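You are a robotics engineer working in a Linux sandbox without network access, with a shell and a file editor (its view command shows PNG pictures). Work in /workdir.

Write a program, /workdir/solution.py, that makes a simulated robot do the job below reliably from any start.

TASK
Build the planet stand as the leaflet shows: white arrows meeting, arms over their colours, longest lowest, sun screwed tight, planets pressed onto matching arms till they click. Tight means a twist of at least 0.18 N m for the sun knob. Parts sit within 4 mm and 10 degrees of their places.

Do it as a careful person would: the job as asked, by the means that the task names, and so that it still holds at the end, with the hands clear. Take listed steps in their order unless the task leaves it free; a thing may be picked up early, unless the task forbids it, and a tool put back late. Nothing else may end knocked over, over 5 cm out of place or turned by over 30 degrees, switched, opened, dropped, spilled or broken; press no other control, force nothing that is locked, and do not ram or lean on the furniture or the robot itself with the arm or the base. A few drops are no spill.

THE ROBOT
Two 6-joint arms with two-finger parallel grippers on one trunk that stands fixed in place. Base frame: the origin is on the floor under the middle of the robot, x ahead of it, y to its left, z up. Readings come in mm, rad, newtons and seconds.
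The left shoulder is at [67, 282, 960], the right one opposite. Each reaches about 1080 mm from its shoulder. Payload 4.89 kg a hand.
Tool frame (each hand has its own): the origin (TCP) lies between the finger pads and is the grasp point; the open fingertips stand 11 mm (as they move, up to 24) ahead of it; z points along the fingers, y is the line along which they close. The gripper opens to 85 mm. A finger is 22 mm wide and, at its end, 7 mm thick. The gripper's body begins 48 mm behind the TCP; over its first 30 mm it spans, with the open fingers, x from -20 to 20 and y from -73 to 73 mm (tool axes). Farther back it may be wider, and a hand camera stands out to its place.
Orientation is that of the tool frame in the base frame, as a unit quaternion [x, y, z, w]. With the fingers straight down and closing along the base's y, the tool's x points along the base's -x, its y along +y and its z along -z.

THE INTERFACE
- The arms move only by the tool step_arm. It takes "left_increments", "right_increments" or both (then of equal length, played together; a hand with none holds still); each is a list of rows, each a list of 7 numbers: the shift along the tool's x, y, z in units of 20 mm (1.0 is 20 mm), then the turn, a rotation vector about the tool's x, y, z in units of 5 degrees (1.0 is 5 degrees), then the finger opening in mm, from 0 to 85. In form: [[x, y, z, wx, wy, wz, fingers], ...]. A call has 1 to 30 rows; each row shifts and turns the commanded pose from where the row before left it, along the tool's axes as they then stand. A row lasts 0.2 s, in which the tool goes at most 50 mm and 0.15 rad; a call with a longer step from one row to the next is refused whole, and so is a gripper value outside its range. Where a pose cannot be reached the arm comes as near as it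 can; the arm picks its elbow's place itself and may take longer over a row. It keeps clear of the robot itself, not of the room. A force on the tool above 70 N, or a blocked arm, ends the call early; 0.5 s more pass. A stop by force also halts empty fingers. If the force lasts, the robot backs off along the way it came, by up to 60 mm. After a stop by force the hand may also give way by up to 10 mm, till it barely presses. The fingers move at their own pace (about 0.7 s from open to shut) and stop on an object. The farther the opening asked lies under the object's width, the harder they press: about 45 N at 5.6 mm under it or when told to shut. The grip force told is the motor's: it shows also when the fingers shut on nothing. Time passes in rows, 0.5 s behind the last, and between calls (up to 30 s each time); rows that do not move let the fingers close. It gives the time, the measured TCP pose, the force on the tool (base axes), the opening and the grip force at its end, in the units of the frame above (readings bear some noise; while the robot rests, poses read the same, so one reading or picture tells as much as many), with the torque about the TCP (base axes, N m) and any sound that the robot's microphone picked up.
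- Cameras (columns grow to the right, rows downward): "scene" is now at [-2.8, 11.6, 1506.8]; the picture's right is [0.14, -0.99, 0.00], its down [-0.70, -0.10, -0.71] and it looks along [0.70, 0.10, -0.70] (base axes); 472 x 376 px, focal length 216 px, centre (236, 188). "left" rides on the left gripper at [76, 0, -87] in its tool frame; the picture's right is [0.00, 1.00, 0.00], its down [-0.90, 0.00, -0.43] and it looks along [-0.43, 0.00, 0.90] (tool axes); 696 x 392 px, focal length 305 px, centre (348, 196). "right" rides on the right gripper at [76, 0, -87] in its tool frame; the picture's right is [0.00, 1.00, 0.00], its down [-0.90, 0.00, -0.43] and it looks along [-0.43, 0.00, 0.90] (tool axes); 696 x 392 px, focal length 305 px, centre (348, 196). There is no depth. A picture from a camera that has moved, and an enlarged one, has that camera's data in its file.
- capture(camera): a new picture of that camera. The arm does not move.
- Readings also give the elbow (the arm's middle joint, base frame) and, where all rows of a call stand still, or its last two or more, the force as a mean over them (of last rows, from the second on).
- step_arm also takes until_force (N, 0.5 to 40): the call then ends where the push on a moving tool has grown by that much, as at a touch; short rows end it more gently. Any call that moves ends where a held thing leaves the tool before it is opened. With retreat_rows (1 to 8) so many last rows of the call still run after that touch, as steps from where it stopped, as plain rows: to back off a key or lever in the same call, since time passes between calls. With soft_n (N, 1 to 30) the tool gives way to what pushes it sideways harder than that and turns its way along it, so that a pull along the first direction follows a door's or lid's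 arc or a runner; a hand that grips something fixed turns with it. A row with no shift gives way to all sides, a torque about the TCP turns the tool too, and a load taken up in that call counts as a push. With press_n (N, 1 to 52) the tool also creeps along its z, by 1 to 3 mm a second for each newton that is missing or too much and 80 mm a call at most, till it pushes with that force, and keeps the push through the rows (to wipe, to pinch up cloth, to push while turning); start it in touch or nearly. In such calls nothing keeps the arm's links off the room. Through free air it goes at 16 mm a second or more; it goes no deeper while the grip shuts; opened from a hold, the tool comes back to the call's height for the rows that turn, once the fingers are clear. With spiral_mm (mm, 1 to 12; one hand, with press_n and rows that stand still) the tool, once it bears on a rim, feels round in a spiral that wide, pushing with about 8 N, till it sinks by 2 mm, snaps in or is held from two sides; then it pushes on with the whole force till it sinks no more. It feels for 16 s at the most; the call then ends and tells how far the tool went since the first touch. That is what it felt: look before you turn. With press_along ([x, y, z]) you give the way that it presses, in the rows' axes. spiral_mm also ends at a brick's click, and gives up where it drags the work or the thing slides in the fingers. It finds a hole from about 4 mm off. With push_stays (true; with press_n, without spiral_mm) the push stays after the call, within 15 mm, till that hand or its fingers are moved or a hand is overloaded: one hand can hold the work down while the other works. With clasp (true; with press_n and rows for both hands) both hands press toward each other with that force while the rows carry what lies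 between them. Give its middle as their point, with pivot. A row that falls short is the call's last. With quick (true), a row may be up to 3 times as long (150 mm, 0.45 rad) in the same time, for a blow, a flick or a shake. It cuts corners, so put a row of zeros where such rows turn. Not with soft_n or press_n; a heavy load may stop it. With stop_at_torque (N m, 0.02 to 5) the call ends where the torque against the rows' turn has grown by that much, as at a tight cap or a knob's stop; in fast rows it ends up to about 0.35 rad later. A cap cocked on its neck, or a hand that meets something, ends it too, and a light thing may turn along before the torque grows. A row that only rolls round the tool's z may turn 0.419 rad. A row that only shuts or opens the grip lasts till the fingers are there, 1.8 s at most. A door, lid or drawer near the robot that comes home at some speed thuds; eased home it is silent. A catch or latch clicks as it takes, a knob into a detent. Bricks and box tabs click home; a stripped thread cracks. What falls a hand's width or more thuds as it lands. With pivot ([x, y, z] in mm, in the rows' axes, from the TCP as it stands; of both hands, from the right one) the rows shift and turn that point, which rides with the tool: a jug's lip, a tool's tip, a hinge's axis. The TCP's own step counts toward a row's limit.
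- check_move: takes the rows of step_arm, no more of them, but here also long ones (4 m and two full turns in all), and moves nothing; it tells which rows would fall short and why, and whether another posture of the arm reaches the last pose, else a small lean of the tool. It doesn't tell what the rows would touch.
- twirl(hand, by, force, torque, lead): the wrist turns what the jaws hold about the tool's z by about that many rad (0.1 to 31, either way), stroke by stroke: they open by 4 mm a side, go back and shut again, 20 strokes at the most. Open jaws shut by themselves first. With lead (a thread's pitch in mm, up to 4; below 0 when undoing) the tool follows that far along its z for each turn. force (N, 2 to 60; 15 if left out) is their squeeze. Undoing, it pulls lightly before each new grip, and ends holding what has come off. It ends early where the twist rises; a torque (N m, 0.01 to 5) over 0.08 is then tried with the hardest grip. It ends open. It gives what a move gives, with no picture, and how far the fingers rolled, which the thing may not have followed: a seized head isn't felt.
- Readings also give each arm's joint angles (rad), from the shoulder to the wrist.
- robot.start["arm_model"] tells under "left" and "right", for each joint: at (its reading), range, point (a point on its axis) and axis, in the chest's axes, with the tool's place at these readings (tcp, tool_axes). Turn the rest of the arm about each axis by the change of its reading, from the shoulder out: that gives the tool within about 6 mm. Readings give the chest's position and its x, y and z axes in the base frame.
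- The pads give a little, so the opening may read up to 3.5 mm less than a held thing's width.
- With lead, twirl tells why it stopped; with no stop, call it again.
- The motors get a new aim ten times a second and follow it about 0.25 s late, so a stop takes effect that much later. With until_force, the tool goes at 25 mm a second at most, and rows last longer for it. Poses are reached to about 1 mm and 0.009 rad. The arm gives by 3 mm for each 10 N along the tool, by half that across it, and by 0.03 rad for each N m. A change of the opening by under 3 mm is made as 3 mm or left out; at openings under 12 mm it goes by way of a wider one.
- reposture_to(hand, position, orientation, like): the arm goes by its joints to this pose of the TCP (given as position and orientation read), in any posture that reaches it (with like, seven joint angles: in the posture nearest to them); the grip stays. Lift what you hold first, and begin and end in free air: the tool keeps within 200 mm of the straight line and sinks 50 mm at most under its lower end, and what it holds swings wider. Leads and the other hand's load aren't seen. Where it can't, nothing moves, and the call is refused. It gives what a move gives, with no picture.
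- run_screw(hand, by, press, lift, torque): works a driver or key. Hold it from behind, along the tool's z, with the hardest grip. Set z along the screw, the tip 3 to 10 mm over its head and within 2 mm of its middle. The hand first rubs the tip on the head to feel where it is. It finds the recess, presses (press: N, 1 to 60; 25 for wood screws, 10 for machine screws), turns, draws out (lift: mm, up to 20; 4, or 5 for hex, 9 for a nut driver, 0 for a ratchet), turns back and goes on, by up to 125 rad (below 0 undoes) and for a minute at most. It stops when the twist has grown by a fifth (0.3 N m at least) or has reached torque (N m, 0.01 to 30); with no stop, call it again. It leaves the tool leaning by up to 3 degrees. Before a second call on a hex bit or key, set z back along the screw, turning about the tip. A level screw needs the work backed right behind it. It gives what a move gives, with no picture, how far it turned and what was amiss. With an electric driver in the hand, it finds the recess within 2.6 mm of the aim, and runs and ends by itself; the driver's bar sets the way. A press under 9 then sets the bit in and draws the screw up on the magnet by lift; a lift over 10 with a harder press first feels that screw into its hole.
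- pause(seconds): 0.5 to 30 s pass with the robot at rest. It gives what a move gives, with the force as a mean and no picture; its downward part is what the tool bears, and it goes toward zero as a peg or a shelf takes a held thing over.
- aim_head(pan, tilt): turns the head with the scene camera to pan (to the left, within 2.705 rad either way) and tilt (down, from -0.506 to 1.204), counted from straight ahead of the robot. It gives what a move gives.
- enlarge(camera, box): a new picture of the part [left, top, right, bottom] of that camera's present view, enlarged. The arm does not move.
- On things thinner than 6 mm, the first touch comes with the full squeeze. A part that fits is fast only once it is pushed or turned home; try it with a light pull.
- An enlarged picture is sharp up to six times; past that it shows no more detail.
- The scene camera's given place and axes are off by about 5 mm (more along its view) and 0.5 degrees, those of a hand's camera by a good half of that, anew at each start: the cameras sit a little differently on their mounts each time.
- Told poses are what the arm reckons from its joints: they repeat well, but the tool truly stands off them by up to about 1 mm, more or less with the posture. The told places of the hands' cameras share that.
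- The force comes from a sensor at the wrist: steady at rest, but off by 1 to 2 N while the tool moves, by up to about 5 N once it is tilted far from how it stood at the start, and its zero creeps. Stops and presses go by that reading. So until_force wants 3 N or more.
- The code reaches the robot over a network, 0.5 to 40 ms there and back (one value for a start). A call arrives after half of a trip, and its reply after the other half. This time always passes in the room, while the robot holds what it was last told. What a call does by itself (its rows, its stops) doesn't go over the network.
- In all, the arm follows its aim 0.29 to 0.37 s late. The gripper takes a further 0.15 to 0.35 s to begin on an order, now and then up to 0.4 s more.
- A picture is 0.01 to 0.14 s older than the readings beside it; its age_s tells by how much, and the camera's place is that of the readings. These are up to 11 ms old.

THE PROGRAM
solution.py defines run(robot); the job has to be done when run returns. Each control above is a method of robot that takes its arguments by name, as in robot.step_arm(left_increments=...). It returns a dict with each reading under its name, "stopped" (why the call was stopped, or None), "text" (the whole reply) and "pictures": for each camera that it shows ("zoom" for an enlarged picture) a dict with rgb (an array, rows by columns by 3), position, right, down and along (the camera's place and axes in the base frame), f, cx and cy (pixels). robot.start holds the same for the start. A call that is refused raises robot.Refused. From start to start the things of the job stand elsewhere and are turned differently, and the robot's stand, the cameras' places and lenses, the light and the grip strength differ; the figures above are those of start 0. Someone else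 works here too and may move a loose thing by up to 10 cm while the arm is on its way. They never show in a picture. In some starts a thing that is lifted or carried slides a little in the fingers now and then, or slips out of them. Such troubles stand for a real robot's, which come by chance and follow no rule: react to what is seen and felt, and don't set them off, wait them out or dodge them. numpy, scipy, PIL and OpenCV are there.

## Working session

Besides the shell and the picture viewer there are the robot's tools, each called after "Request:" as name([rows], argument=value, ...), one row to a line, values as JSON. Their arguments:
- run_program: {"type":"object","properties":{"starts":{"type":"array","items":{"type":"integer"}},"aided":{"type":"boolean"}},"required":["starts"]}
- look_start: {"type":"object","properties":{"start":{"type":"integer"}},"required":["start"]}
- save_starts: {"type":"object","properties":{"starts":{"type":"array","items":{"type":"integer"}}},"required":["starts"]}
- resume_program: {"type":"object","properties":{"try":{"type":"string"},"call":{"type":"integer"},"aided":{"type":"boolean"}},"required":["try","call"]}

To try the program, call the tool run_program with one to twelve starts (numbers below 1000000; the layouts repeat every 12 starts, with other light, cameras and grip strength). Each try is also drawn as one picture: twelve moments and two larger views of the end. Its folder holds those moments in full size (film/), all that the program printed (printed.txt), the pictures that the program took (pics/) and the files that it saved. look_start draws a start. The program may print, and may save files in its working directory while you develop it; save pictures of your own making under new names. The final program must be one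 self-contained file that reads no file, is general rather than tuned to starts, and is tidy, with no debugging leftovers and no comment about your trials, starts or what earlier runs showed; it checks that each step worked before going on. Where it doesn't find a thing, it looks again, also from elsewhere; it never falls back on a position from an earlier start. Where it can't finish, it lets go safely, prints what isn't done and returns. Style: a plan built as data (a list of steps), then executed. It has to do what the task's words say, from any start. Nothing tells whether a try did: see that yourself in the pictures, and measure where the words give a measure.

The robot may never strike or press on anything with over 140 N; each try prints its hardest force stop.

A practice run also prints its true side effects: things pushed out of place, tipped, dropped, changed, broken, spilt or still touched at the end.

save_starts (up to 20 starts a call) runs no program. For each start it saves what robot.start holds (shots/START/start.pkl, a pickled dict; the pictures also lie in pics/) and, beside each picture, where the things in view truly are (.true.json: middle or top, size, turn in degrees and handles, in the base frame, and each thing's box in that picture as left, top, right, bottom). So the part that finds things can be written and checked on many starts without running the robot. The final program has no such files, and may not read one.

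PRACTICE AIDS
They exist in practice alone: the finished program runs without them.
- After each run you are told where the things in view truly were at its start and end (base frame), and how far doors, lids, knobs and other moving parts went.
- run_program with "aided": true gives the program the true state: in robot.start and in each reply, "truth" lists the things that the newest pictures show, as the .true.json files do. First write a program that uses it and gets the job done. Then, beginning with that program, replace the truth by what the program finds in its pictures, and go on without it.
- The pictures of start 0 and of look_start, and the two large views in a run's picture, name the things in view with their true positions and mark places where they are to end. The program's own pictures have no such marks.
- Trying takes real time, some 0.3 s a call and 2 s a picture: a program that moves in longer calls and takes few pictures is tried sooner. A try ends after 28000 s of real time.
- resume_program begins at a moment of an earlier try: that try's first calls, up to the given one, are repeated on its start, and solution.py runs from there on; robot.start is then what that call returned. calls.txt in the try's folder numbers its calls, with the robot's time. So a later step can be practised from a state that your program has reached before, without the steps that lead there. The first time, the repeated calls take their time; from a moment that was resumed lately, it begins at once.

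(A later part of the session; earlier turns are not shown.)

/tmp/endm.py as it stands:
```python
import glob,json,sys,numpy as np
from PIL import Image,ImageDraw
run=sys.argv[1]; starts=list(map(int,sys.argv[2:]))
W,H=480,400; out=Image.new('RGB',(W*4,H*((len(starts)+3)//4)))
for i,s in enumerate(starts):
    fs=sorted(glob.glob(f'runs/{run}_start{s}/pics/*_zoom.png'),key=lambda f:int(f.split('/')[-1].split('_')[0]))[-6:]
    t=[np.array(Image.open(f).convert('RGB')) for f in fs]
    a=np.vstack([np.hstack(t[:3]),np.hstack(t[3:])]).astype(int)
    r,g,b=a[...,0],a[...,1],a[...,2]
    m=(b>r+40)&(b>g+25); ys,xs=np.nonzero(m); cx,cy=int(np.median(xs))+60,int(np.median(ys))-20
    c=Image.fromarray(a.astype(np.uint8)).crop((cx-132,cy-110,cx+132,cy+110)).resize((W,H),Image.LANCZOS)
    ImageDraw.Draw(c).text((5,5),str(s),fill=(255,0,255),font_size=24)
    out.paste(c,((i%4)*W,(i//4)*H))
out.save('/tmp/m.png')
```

Request:
run_program(starts=[31209,300000,410005,520010,630003,740008,850001,960006,170011,280004,390010,500003])

```text
start 31209: the program ran to its end; ended at 1272 s after 744 calls; force stops 0; side effects: none; picture: runs/046_start31209/film.png
truly, at the start (base frame, mm): zodiac dial middle [865.0, 216.0, 755.0], turned -175.0 degrees; blue planet arm middle [768.0, -271.0, 764.0], turned -87.0 degrees; brass spacer middle [861.0, -399.0, 754.0], turned -21.0 degrees; orange planet arm middle [882.0, -262.0, 764.0], turned -94.0 degrees; brass spacer middle [717.0, -110.0, 754.0], turned -49.0 degrees; red planet arm middle [825.0, -246.0, 764.0], turned -90.0 degrees; brass spacer middle [661.0, -263.0, 754.0], turned 42.0 degrees; green planet arm middle [684.0, 34.0, 764.0], turned 118.0 degrees; brass spacer middle [686.0, -198.0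, 754.0], turned 166.0 degrees; grey planet arm middle [945.0, -416.0, 764.0], turned 101.0 degrees; brass spacer middle [727.0, -394.0, 754.0], turned -176.0 degrees; blue planet middle [741.0, 323.0, 765.0], turned -176.0 degrees; orange planet middle [842.0, 370.0, 765.0], turned 105.0 degrees; red planet middle [722.0, 131.0, 761.0], turned 91.0 degrees; green planet middle [997.0, 394.0, 752.0], turned 51.0 degrees; grey planet middle [708.0, 193.0, 760.0], turned 73.0 degrees
truly, at the end (base frame, mm): zodiac dial middle [860.0, -16.0, 779.0], turned -90.0 degrees; blue planet arm middle [860.0, 42.0, 801.0], turned 90.0 degrees; red planet arm middle [825.0, -35.0, 840.0], turned -150.0 degrees; grey planet arm middle [860.0, -40.0, 880.0], turned -90.0 degrees; blue planet middle [860.0, 106.0, 828.0], turned 112.0 degrees; sun knob middle [860.0, -15.0, 910.0], turned 121.0 degrees
grey arm: the grey arm is no longer in the fingers
green planet: the green planet is no longer in the fingers
The stand is built.

start 300000: the program ran to its end; ended at 1195 s after 731 calls; force stops 0; side effects: none; picture: runs/046_start300000/film.png
truly, at the start (base frame, mm): zodiac dial middle [861.0, 295.0, 755.0], turned -8.0 degrees; blue planet arm middle [768.0, -118.0, 764.0], turned 91.0 degrees; brass spacer middle [699.0, -225.0, 754.0], turned 130.0 degrees; orange planet arm middle [882.0, -162.0, 764.0], turned -94.0 degrees; brass spacer middle [993.0, -338.0, 745.0], turned 138.0 degrees; red planet arm middle [661.0, 45.0, 764.0], turned 169.0 degrees; brass spacer middle [926.0, -294.0, 754.0], turned 18.0 degrees; green planet arm middle [690.0, 205.0, 764.0], turned 96.0 degrees; brass spacer middle [698.0, -90.0, 754.0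], turned 161.0 degrees; grey planet arm middle [938.0, -114.0, 764.0], turned -75.0 degrees; brass spacer middle [773.0, -249.0, 754.0], turned 114.0 degrees; blue planet middle [681.0, 424.0, 765.0], turned -90.0 degrees; orange planet middle [893.0, 531.0, 757.0], turned 67.0 degrees; red planet middle [789.0, 491.0, 761.0], turned -78.0 degrees; green planet middle [862.0, 493.0, 762.0], turned 3.0 degrees; grey planet middle [893.0, 422.0, 760.0], turned -149.0 degrees
truly, at the end (base frame, mm): zodiac dial middle [860.0, 83.0, 779.0], turned -91.0 degrees; blue planet arm middle [860.0, 141.0, 801.0], turned 89.0 degrees; orange planet arm middle [901.0, 59.0, 820.0], turned -31.0 degrees; brass spacer middle [860.0, 84.0, 840.0], turned -153.0 degrees; red planet arm middle [824.0, 64.0, 840.0], turned -151.0 degrees; brass spacer middle [859.0, 84.0, 820.0], turned 61.0 degrees; brass spacer middle [860.0, 83.0, 801.0], turned 40.0 degrees; grey planet arm middle [859.0, 59.0, 880.0], turned -92.0 degrees; blue planet middle [861.0, 205.0, 828.0], turned -120.0 degrees; red planet middle [783.0, 41.0, 864.0], turned 168.0 degrees; sun knob middle [859.0, 84.0, 910.0], turned 62.0 degrees
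blue planet: the blue planet is no longer in the fingers
The stand is built.

start 410005: the program ran to its end; ended at 1180 s after 693 calls; force stops 0; side effects: none; picture: runs/046_start410005/film.png
truly, at the start (base frame, mm): zodiac dial middle [890.0, 280.0, 755.0], turned -65.0 degrees; blue planet arm middle [887.0, -384.0, 764.0], turned -86.0 degrees; brass spacer middle [676.0, -380.0, 754.0], turned -108.0 degrees; orange planet arm middle [792.0, -367.0, 764.0], turned -52.0 degrees; brass spacer middle [880.0, -224.0, 754.0], turned -90.0 degrees; red planet arm middle [825.0, -196.0, 764.0], turned -90.0 degrees; brass spacer middle [729.0, -254.0, 754.0], turned -7.0 degrees; green planet arm middle [685.0, -143.0, 764.0], turned -142.0 degrees; brass spacer middle [935.0, -275.0, 754.0], turned 170.0 degrees; grey planet arm middle [917.0, -112.0, 764.0], turned 18.0 degrees; brass spacer middle [656.0, -266.0, 752.0], turned 69.0 degrees; blue planet middle [712.0, 176.0, 765.0], turned -17.0 degrees; orange planet middle [707.0, 314.0, 765.0], turned -170.0 degrees; red planet middle [683.0, 486.0, 752.0], turned 45.0 degrees; green planet middle [750.0, 490.0, 752.0], turned 91.0 degrees; grey planet middle [838.0, 417.0, 760.0], turned -76.0 degrees
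truly, at the end (base frame, mm): zodiac dial middle [860.0, 34.0, 779.0], turned -89.0 degrees; blue planet arm middle [860.0, 91.0, 801.0], turned 89.0 degrees; red planet arm middle [825.0, 14.0, 840.0], turned -150.0 degrees; blue planet middle [861.0, 156.0, 828.0], turned 156.0 degrees; red planet middle [784.0, -9.0, 864.0], turned 59.0 degrees; sun knob middle [860.0, 34.0, 910.0], turned 45.0 degrees
The stand is built.

start 520010: the program ran to its end; ended at 1171 s after 726 calls; force stops 0; side effects: none; picture: runs/046_start520010/film.png
truly, at the start (base frame, mm): zodiac dial middle [871.0, 211.0, 755.0], turned 171.0 degrees; blue planet arm middle [703.0, -44.0, 764.0], turned 64.0 degrees; brass spacer middle [722.0, -352.0, 754.0], turned -3.0 degrees; orange planet arm middle [882.0, -262.0, 764.0], turned -94.0 degrees; brass spacer middle [914.0, -401.0, 754.0], turned -135.0 degrees; red planet arm middle [793.0, -245.0, 764.0], turned 118.0 degrees; brass spacer middle [668.0, -371.0, 754.0], turned -173.0 degrees; green planet arm middle [672.0, -254.0, 764.0], turned -106.0 degrees; grey planet arm middle [944.0, -230.0, 764.0], turned -92.0 degrees; brass spacer middle [834.0, -345.0, 754.0], turned 155.0 degrees; blue planet middle [731.0, 427.0, 754.0], turned 111.0 degrees; orange planet middle [874.0, 415.0, 757.0], turned 62.0 degrees; red planet middle [730.0, 328.0, 761.0], turned 14.0 degrees; green planet middle [669.0, 294.0, 763.0], turned 106.0 degrees; grey planet middle [703.0, 151.0, 760.0], turned 151.0 degrees; sun knob middle [940.0, 400.0, 766.0], turned 114.0 degrees
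truly, at the end (base frame, mm): zodiac dial middle [860.0, -16.0, 779.0], turned -90.0 degrees; blue planet arm middle [860.0, 41.0, 801.0], turned 90.0 degrees; red planet arm middle [825.0, -36.0, 840.0], turned -151.0 degrees; grey planet arm middle [860.0, -40.0, 880.0], turned -91.0 degrees; blue planet middle [860.0, 106.0, 828.0], turned 177.0 degrees; sun knob middle [860.0, -16.0, 910.0], turned 73.0 degrees
spacer: the spacer is no longer in the fingers
spacer: the spacer is no longer in the fingers
The stand is built.

start 630003: the program ran to its end; ended at 1189 s after 757 calls; force stops 0; side effects: none; picture: runs/046_start630003/film.png
truly, at the start (base frame, mm): zodiac dial middle [911.0, 283.0, 755.0], turned 81.0 degrees; blue planet arm middle [693.0, -126.0, 764.0], turned -163.0 degrees; orange planet arm middle [882.0, -212.0, 764.0], turned -94.0 degrees; brass spacer middle [801.0, -93.0, 754.0], turned -17.0 degrees; red planet arm middle [809.0, -242.0, 764.0], turned 89.0 degrees; brass spacer middle [718.0, -261.0, 754.0], turned -30.0 degrees; green planet arm middle [685.0, 78.0, 764.0], turned 128.0 degrees; brass spacer middle [673.0, -234.0, 754.0], turned 69.0 degrees; grey planet arm middle [932.0, -151.0, 764.0], turned -96.0 degrees; brass spacer middle [654.0, -37.0, 751.0], turned 27.0 degrees; blue planet middle [691.0, 437.0, 765.0], turned 36.0 degrees; orange planet middle [962.0, 441.0, 765.0], turned 25.0 degrees; green planet middle [600.0, 408.0, 752.0], turned -21.0 degrees; grey planet middle [862.0, 426.0, 760.0], turned 77.0 degrees; sun knob middle [756.0, 318.0, 768.0], turned -146.0 degrees
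truly, at the end (base frame, mm): zodiac dial middle [860.0, 34.0, 779.0], turned -90.0 degrees; blue planet arm middle [860.0, 91.0, 801.0], turned 90.0 degrees; red planet arm middle [825.0, 14.0, 840.0], turned -151.0 degrees; grey planet arm middle [859.0, 9.0, 880.0], turned -91.0 degrees; blue planet middle [860.0, 155.0, 828.0], turned 180.0 degrees; sun knob middle [860.0, 34.0, 910.0], turned 50.0 degrees
The stand is built.

start 740008: the program ran to its end; ended at 1158 s after 713 calls; force stops 0; side effects: none; picture: runs/046_start740008/film.png
truly, at the start (base frame, mm): zodiac dial middle [890.0, 330.0, 755.0], turned -65.0 degrees; blue planet arm middle [689.0, -156.0, 764.0], turned 45.0 degrees; brass spacer middle [946.0, -178.0, 754.0], turned -38.0 degrees; orange planet arm middle [882.0, -162.0, 764.0], turned -94.0 degrees; brass spacer middle [859.0, -268.0, 754.0], turned 58.0 degrees; red planet arm middle [825.0, -146.0, 764.0], turned -90.0 degrees; brass spacer middle [787.0, -297.0, 754.0], turned -93.0 degrees; green planet arm middle [693.0, 115.0, 764.0], turned -72.0 degrees; brass spacer middle [780.0, -87.0, 754.0], turned -90.0 degrees; grey planet arm middle [717.0, -11.0, 764.0], turned 94.0 degrees; brass spacer middle [835.0, -329.0, 754.0], turned -56.0 degrees; blue planet middle [692.0, 497.0, 765.0], turned 76.0 degrees; orange planet middle [924.0, 476.0, 766.0], turned -85.0 degrees; red planet middle [635.0, 285.0, 752.0], turned -173.0 degrees; green planet middle [631.0, 444.0, 753.0], turned -145.0 degrees; grey planet middle [883.0, 470.0, 764.0], turned -90.0 degrees
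truly, at the end (base frame, mm): zodiac dial middle [861.0, 84.0, 779.0], turned -91.0 degrees; blue planet arm middle [860.0, 141.0, 801.0], turned 90.0 degrees; brass spacer middle [860.0, 83.0, 801.0], turned -84.0 degrees; orange planet arm middle [902.0, 59.0, 820.0], turned -31.0 degrees; red planet arm middle [825.0, 64.0, 840.0], turned -151.0 degrees; brass spacer middle [860.0, 84.0, 820.0], turned -82.0 degrees; green planet arm middle [889.0, 99.0, 860.0], turned 29.0 degrees; brass spacer middle [861.0, 84.0, 840.0], turned 178.0 degrees; blue planet middle [861.0, 205.0, 828.0], turned 121.0 degrees; red planet middle [783.0, 42.0, 864.0], turned -131.0 degrees; sun knob middle [860.0, 84.0, 910.0], turned 42.0 degrees
The stand is built.

start 850001: the program ran to its end; ended at 1242 s after 721 calls; force stops 0; side effects: none; picture: runs/046_start850001/film.png
truly, at the start (base frame, mm): zodiac dial middle [851.0, 271.0, 755.0], turned -172.0 degrees; blue planet arm middle [766.0, -169.0, 764.0], turned 95.0 degrees; brass spacer middle [863.0, -109.0, 754.0], turned -150.0 degrees; orange planet arm middle [690.0, -203.0, 764.0], turned 62.0 degrees; brass spacer middle [935.0, -275.0, 754.0], turned 81.0 degrees; red planet arm middle [825.0, -196.0, 764.0], turned -90.0 degrees; brass spacer middle [984.0, -340.0, 752.0], turned -101.0 degrees; green planet arm middle [640.0, -325.0, 761.0], turned -157.0 degrees; brass spacer middle [721.0, -292.0, 754.0], turned -104.0 degrees; grey planet arm middle [812.0, -304.0, 764.0], turned 170.0 degrees; brass spacer middle [649.0, -92.0, 750.0], turned -92.0 degrees; blue planet middle [796.0, 401.0, 765.0], turned 179.0 degrees; orange planet middle [846.0, 507.0, 757.0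], turned 94.0 degrees; red planet middle [673.0, 299.0, 761.0], turned 7.0 degrees; green planet middle [719.0, 367.0, 763.0], turned 175.0 degrees; grey planet middle [1030.0, 473.0, 751.0], turned -49.0 degrees
truly, at the end (base frame, mm): zodiac dial middle [860.0, 35.0, 779.0], turned -90.0 degrees; blue planet arm middle [860.0, 92.0, 801.0], turned 90.0 degrees; red planet arm middle [825.0, 15.0, 840.0], turned -151.0 degrees; grey planet arm middle [860.0, 10.0, 880.0], turned -92.0 degrees; blue planet middle [861.0, 156.0, 828.0], turned 104.0 degrees; red planet middle [783.0, -7.0, 864.0], turned 158.0 degrees; sun knob middle [860.0, 35.0, 910.0], turned 52.0 degrees
spacer: the spacer is no longer in the fingers
spacer: the spacer is no longer in the fingers
The stand is built.

start 960006: the program ran to its end; ended at 1244 s after 715 calls; force stops 0; side effects: none; picture: runs/046_start960006/film.png
truly, at the start (base frame, mm): zodiac dial middle [886.0, 298.0, 755.0], turned 4.0 degrees; blue planet arm middle [767.0, -167.0, 764.0], turned 99.0 degrees; brass spacer middle [726.0, -48.0, 754.0], turned 40.0 degrees; orange planet arm middle [854.0, -94.0, 764.0], turned -53.0 degrees; brass spacer middle [902.0, -208.0, 754.0], turned -50.0 degrees; red planet arm middle [656.0, 39.0, 764.0], turned -171.0 degrees; brass spacer middle [874.0, -271.0, 754.0], turned -107.0 degrees; green planet arm middle [804.0, -322.0, 764.0], turned -59.0 degrees; brass spacer middle [646.0, -34.0, 745.0], turned 12.0 degrees; grey planet arm middle [944.0, -130.0, 764.0], turned -92.0 degrees; brass spacer middle [703.0, -156.0, 754.0], turned -96.0 degrees; blue planet middle [665.0, 415.0, 765.0], turned 43.0 degrees; orange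 planet middle [929.0, 551.0, 755.0], turned 35.0 degrees; red planet middle [685.0, 209.0, 761.0], turned 104.0 degrees; green planet middle [790.0, 522.0, 752.0], turned 107.0 degrees; grey planet middle [711.0, 300.0, 760.0], turned 169.0 degrees
truly, at the end (base frame, mm): zodiac dial middle [859.0, 84.0, 779.0], turned -90.0 degrees; blue planet arm middle [860.0, 141.0, 801.0], turned 89.0 degrees; brass spacer middle [859.0, 84.0, 821.0], turned -95.0 degrees; orange planet arm middle [901.0, 59.0, 820.0], turned -31.0 degrees; red planet arm middle [824.0, 65.0, 840.0], turned -151.0 degrees; green planet arm middle [888.0, 100.0, 860.0], turned 28.0 degrees; brass spacer middle [860.0, 84.0, 840.0], turned -107.0 degrees; grey planet arm middle [859.0, 60.0, 880.0], turned -91.0 degrees; brass spacer middle [860.0, 83.0, 801.0], turned -146.0 degrees; blue planet middle [861.0, 206.0, 828.0], turned -157.0 degrees; red planet middle [783.0, 42.0, 864.0], turned 161.0 degrees; green planet middle [923.0, 118.0, 885.0], turned 32.0 degrees; sun knob middle [860.0, 84.0, 910.0], turned 62.0 degrees
spacer: the spacer has moved
spacer: the spacer is no longer in the fingers
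The stand is built.

start 170011: the program ran to its end; ended at 1122 s after 652 calls; force stops 0; side effects: none; picture: runs/046_start170011/film.png
truly, at the start (base frame, mm): zodiac dial middle [890.0, 380.0, 755.0], turned -65.0 degrees; blue planet arm middle [685.0, -181.0, 764.0], turned -161.0 degrees; brass spacer middle [778.0, -63.0, 754.0], turned 15.0 degrees; orange planet arm middle [882.0, -112.0, 764.0], turned -94.0 degrees; brass spacer middle [850.0, -10.0, 754.0], turned 140.0 degrees; red planet arm middle [825.0, -96.0, 764.0], turned -90.0 degrees; brass spacer middle [714.0, -261.0, 754.0], turned -134.0 degrees; green planet arm middle [688.0, -43.0, 764.0], turned -94.0 degrees; brass spacer middle [659.0, -295.0, 750.0], turned -50.0 degrees; grey planet arm middle [944.0, -80.0, 764.0], turned -92.0 degrees; brass spacer middle [812.0, -247.0, 754.0], turned -144.0 degrees; blue planet middle [681.0, 211.0, 765.0], turned -44.0 degrees; orange planet middle [735.0, 274.0, 765.0], turned 98.0 degrees; red planet middle [644.0, 289.0, 752.0], turned -140.0 degrees; green planet middle [749.0, 454.0, 763.0], turned -99.0 degrees; sun knob middle [695.0, 379.0, 768.0], turned -136.0 degrees
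truly, at the end (base frame, mm): zodiac dial middle [860.0, 134.0, 779.0], turned -90.0 degrees; blue planet arm middle [861.0, 191.0, 801.0], turned 90.0 degrees; orange planet arm middle [902.0, 109.0, 820.0], turned -31.0 degrees; red planet arm middle [825.0, 115.0, 840.0], turned -151.0 degrees; brass spacer middle [861.0, 135.0, 840.0], turned 75.0 degrees; brass spacer middle [860.0, 134.0, 820.0], turned 104.0 degrees; grey planet arm middle [860.0, 110.0, 880.0], turned -92.0 degrees; brass spacer middle [860.0, 134.0, 801.0], turned -115.0 degrees; blue planet middle [861.0, 256.0, 828.0], turned 154.0 degrees; red planet middle [783.0, 92.0, 864.0], turned 166.0 degrees; sun knob middle [860.0, 134.0, 910.0], turned 60.0 degrees
sun: the sun is no longer in the fingers
The stand is built.

start 280004: the program ran to its end; ended at 1323 s after 801 calls; force stops 0; side effects: none; picture: runs/046_start280004/film.png
truly, at the start (base frame, mm): zodiac dial middle [959.0, 362.0, 755.0], turned 81.0 degrees; blue planet arm middle [944.0, -315.0, 761.0], turned -113.0 degrees; brass spacer middle [988.0, -99.0, 754.0], turned 169.0 degrees; orange planet arm middle [932.0, -112.0, 764.0], turned -94.0 degrees; brass spacer middle [910.0, -203.0, 754.0], turned -115.0 degrees; red planet arm middle [806.0, -161.0, 764.0], turned -99.0 degrees; brass spacer middle [744.0, -199.0, 754.0], turned -106.0 degrees; green planet arm middle [727.0, -41.0, 764.0], turned -153.0 degrees; brass spacer middle [699.0, -207.0, 750.0], turned 163.0 degrees; grey planet arm middle [705.0, 133.0, 764.0], turned 156.0 degrees; blue planet middle [842.0, 575.0, 754.0], turned 107.0 degrees; orange planet middle [827.0, 450.0, 766.0], turned 125.0 degrees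; red planet middle [663.0, 332.0, 752.0], turned -20.0 degrees; green planet middle [752.0, 328.0, 763.0], turned -103.0 degrees; grey planet middle [955.0, 525.0, 760.0], turned 35.0 degrees; sun knob middle [806.0, 279.0, 768.0], turned -86.0 degrees
truly, at the end (base frame, mm): zodiac dial middle [910.0, 134.0, 779.0], turned -89.0 degrees; blue planet arm middle [911.0, 191.0, 801.0], turned 90.0 degrees; orange planet arm middle [952.0, 109.0, 820.0], turned -30.0 degrees; red planet arm middle [875.0, 114.0, 840.0], turned -151.0 degrees; grey planet arm middle [910.0, 109.0, 880.0], turned -91.0 degrees; brass spacer middle [910.0, 133.0, 801.0], turned -135.0 degrees; blue planet middle [911.0, 255.0, 828.0], turned 63.0 degrees; red planet middle [834.0, 91.0, 864.0], turned 156.0 degrees; sun knob middle [910.0, 134.0, 910.0], turned 51.0 degrees
orange arm: the orange arm is no longer in the fingers
green planet: the green planet is no longer in the fingers
blue planet: the blue planet is no longer in the fingers
blue planet: the blue planet is no longer in the fingers
The stand is built.

start 390010: the program ran to its end; ended at 1296 s after 789 calls; force stops 0; side effects: none; picture: runs/046_start390010/film.png
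truly, at the start (base frame, mm): zodiac dial middle [928.0, 218.0, 755.0], turned -113.0 degrees; blue planet arm middle [818.0, -270.0, 764.0], turned -87.0 degrees; brass spacer middle [776.0, -139.0, 754.0], turned 150.0 degrees; orange planet arm middle [932.0, -261.0, 764.0], turned -94.0 degrees; brass spacer middle [934.0, -375.0, 754.0], turned -159.0 degrees; red planet arm middle [827.0, -432.0, 764.0], turned -129.0 degrees; brass spacer middle [997.0, -416.0, 754.0], turned -99.0 degrees; green planet arm middle [693.0, -270.0, 761.0], turned -142.0 degrees; grey planet arm middle [747.0, -72.0, 764.0], turned -36.0 degrees; brass spacer middle [705.0, -387.0, 752.0], turned -165.0 degrees; blue planet middle [962.0, 422.0, 755.0], turned 139.0 degrees; orange planet middle [852.0, 427.0, 756.0], turned 64.0 degrees; red planet middle [737.0, 225.0, 761.0], turned -91.0 degrees; green planet middle [772.0, 381.0, 763.0], turned 77.0 degrees; grey planet middle [788.0, 261.0, 760.0], turned -127.0 degrees; sun knob middle [758.0, 75.0, 768.0], turned -112.0 degrees
truly, at the end (base frame, mm): zodiac dial middle [910.0, -15.0, 779.0], turned -89.0 degrees; blue planet arm middle [911.0, 42.0, 801.0], turned 89.0 degrees; red planet arm middle [875.0, -34.0, 840.0], turned -151.0 degrees; green planet arm middle [939.0, 0.0, 860.0], turned 28.0 degrees; grey planet arm middle [910.0, -39.0, 880.0], turned -91.0 degrees; blue planet middle [911.0, 107.0, 828.0], turned 120.0 degrees; sun knob middle [910.0, -15.0, 910.0], turned 34.0 degrees
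blue arm: the blue arm has moved
The stand is built.

start 500003: the program ran to its end; ended at 1117 s after 646 calls; force stops 0; side effects: none; picture: runs/046_start500003/film.png
truly, at the start (base frame, mm): zodiac dial middle [876.0, 399.0, 755.0], turned -8.0 degrees; blue planet arm middle [683.0, 112.0, 764.0], turned 136.0 degrees; brass spacer middle [896.0, -228.0, 754.0], turned -80.0 degrees; orange planet arm middle [882.0, -112.0, 764.0], turned -94.0 degrees; brass spacer middle [890.0, -296.0, 750.0], turned -31.0 degrees; red planet arm middle [784.0, -211.0, 764.0], turned 10.0 degrees; brass spacer middle [662.0, -179.0, 754.0], turned 98.0 degrees; green planet arm middle [894.0, -1.0, 764.0], turned 5.0 degrees; brass spacer middle [761.0, -74.0, 754.0], turned 0.0 degrees; grey planet arm middle [695.0, -79.0, 764.0], turned 145.0 degrees; brass spacer middle [668.0, -291.0, 751.0], turned -177.0 degrees; blue planet middle [733.0, 285.0, 765.0], turned -31.0 degrees; orange planet middle [832.0, 579.0, 755.0], turned 126.0 degrees; red planet middle [748.0, 511.0, 761.0], turned -49.0 degrees; green planet middle [927.0, 642.0, 753.0], turned -82.0 degrees; grey planet middle [883.0, 520.0, 764.0], turned -90.0 degrees
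truly, at the end (base frame, mm): zodiac dial middle [861.0, 134.0, 779.0], turned -90.0 degrees; blue planet arm middle [861.0, 191.0, 801.0], turned 90.0 degrees; brass spacer middle [861.0, 134.0, 840.0], turned -4.0 degrees; orange planet arm middle [902.0, 110.0, 821.0], turned -30.0 degrees; red planet arm middle [826.0, 114.0, 840.0], turned -150.0 degrees; brass spacer middle [860.0, 134.0, 821.0], turned 158.0 degrees; green planet arm middle [889.0, 150.0, 860.0], turned 30.0 degrees; grey planet arm middle [861.0, 110.0, 880.0], turned -91.0 degrees; brass spacer middle [861.0, 134.0, 801.0], turned -19.0 degrees; blue planet middle [861.0, 256.0, 828.0], turned -175.0 degrees; red planet middle [784.0, 91.0, 864.0], turned 150.0 degrees; sun knob middle [861.0, 134.0, 910.0], turned 8.0 degrees
The stand is built.
```

```bash
cd /workdir && python3 /tmp/endm.py 046 31209 300000 410005 520010 630003 740008 850001 960006 170011 280004 390010 500003; cmp solution.py runs/046_start500003/solution.py && echo "solution.py is the tried one"; cat runs/046_start*/printed.txt | sed 's/.*: the .* \(is no longer\|has moved\).*/\1/' | sort | uniq -c; grep -l "no longer" runs/046_start*/printed.txt | wc -l; grep -nE "open\(|CONFIG|truth|pickle|imwrite" solution.py
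```

```text
solution.py is the tried one
     12 The stand is built.
      2 has moved
     13 is no longer
7
```

View /tmp/m.png

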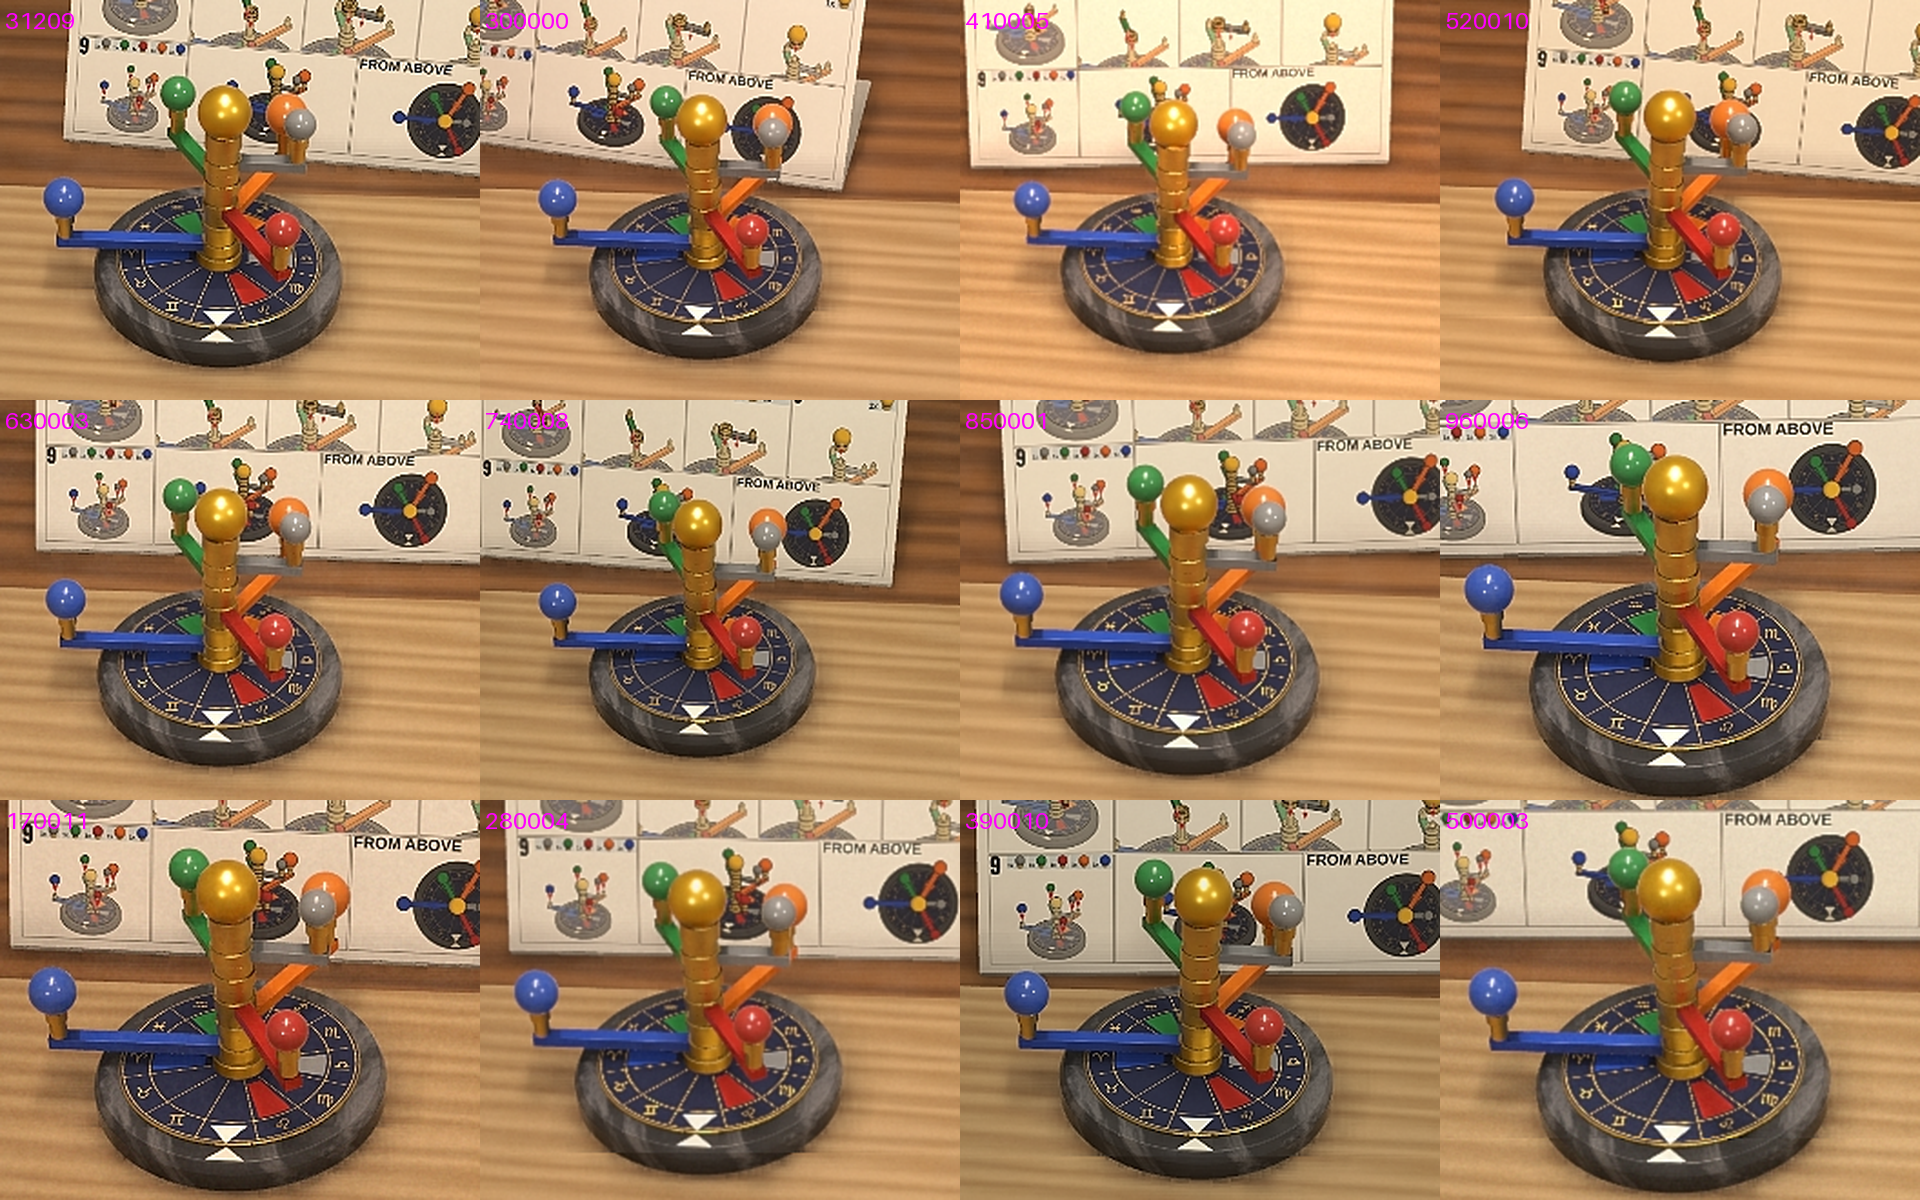

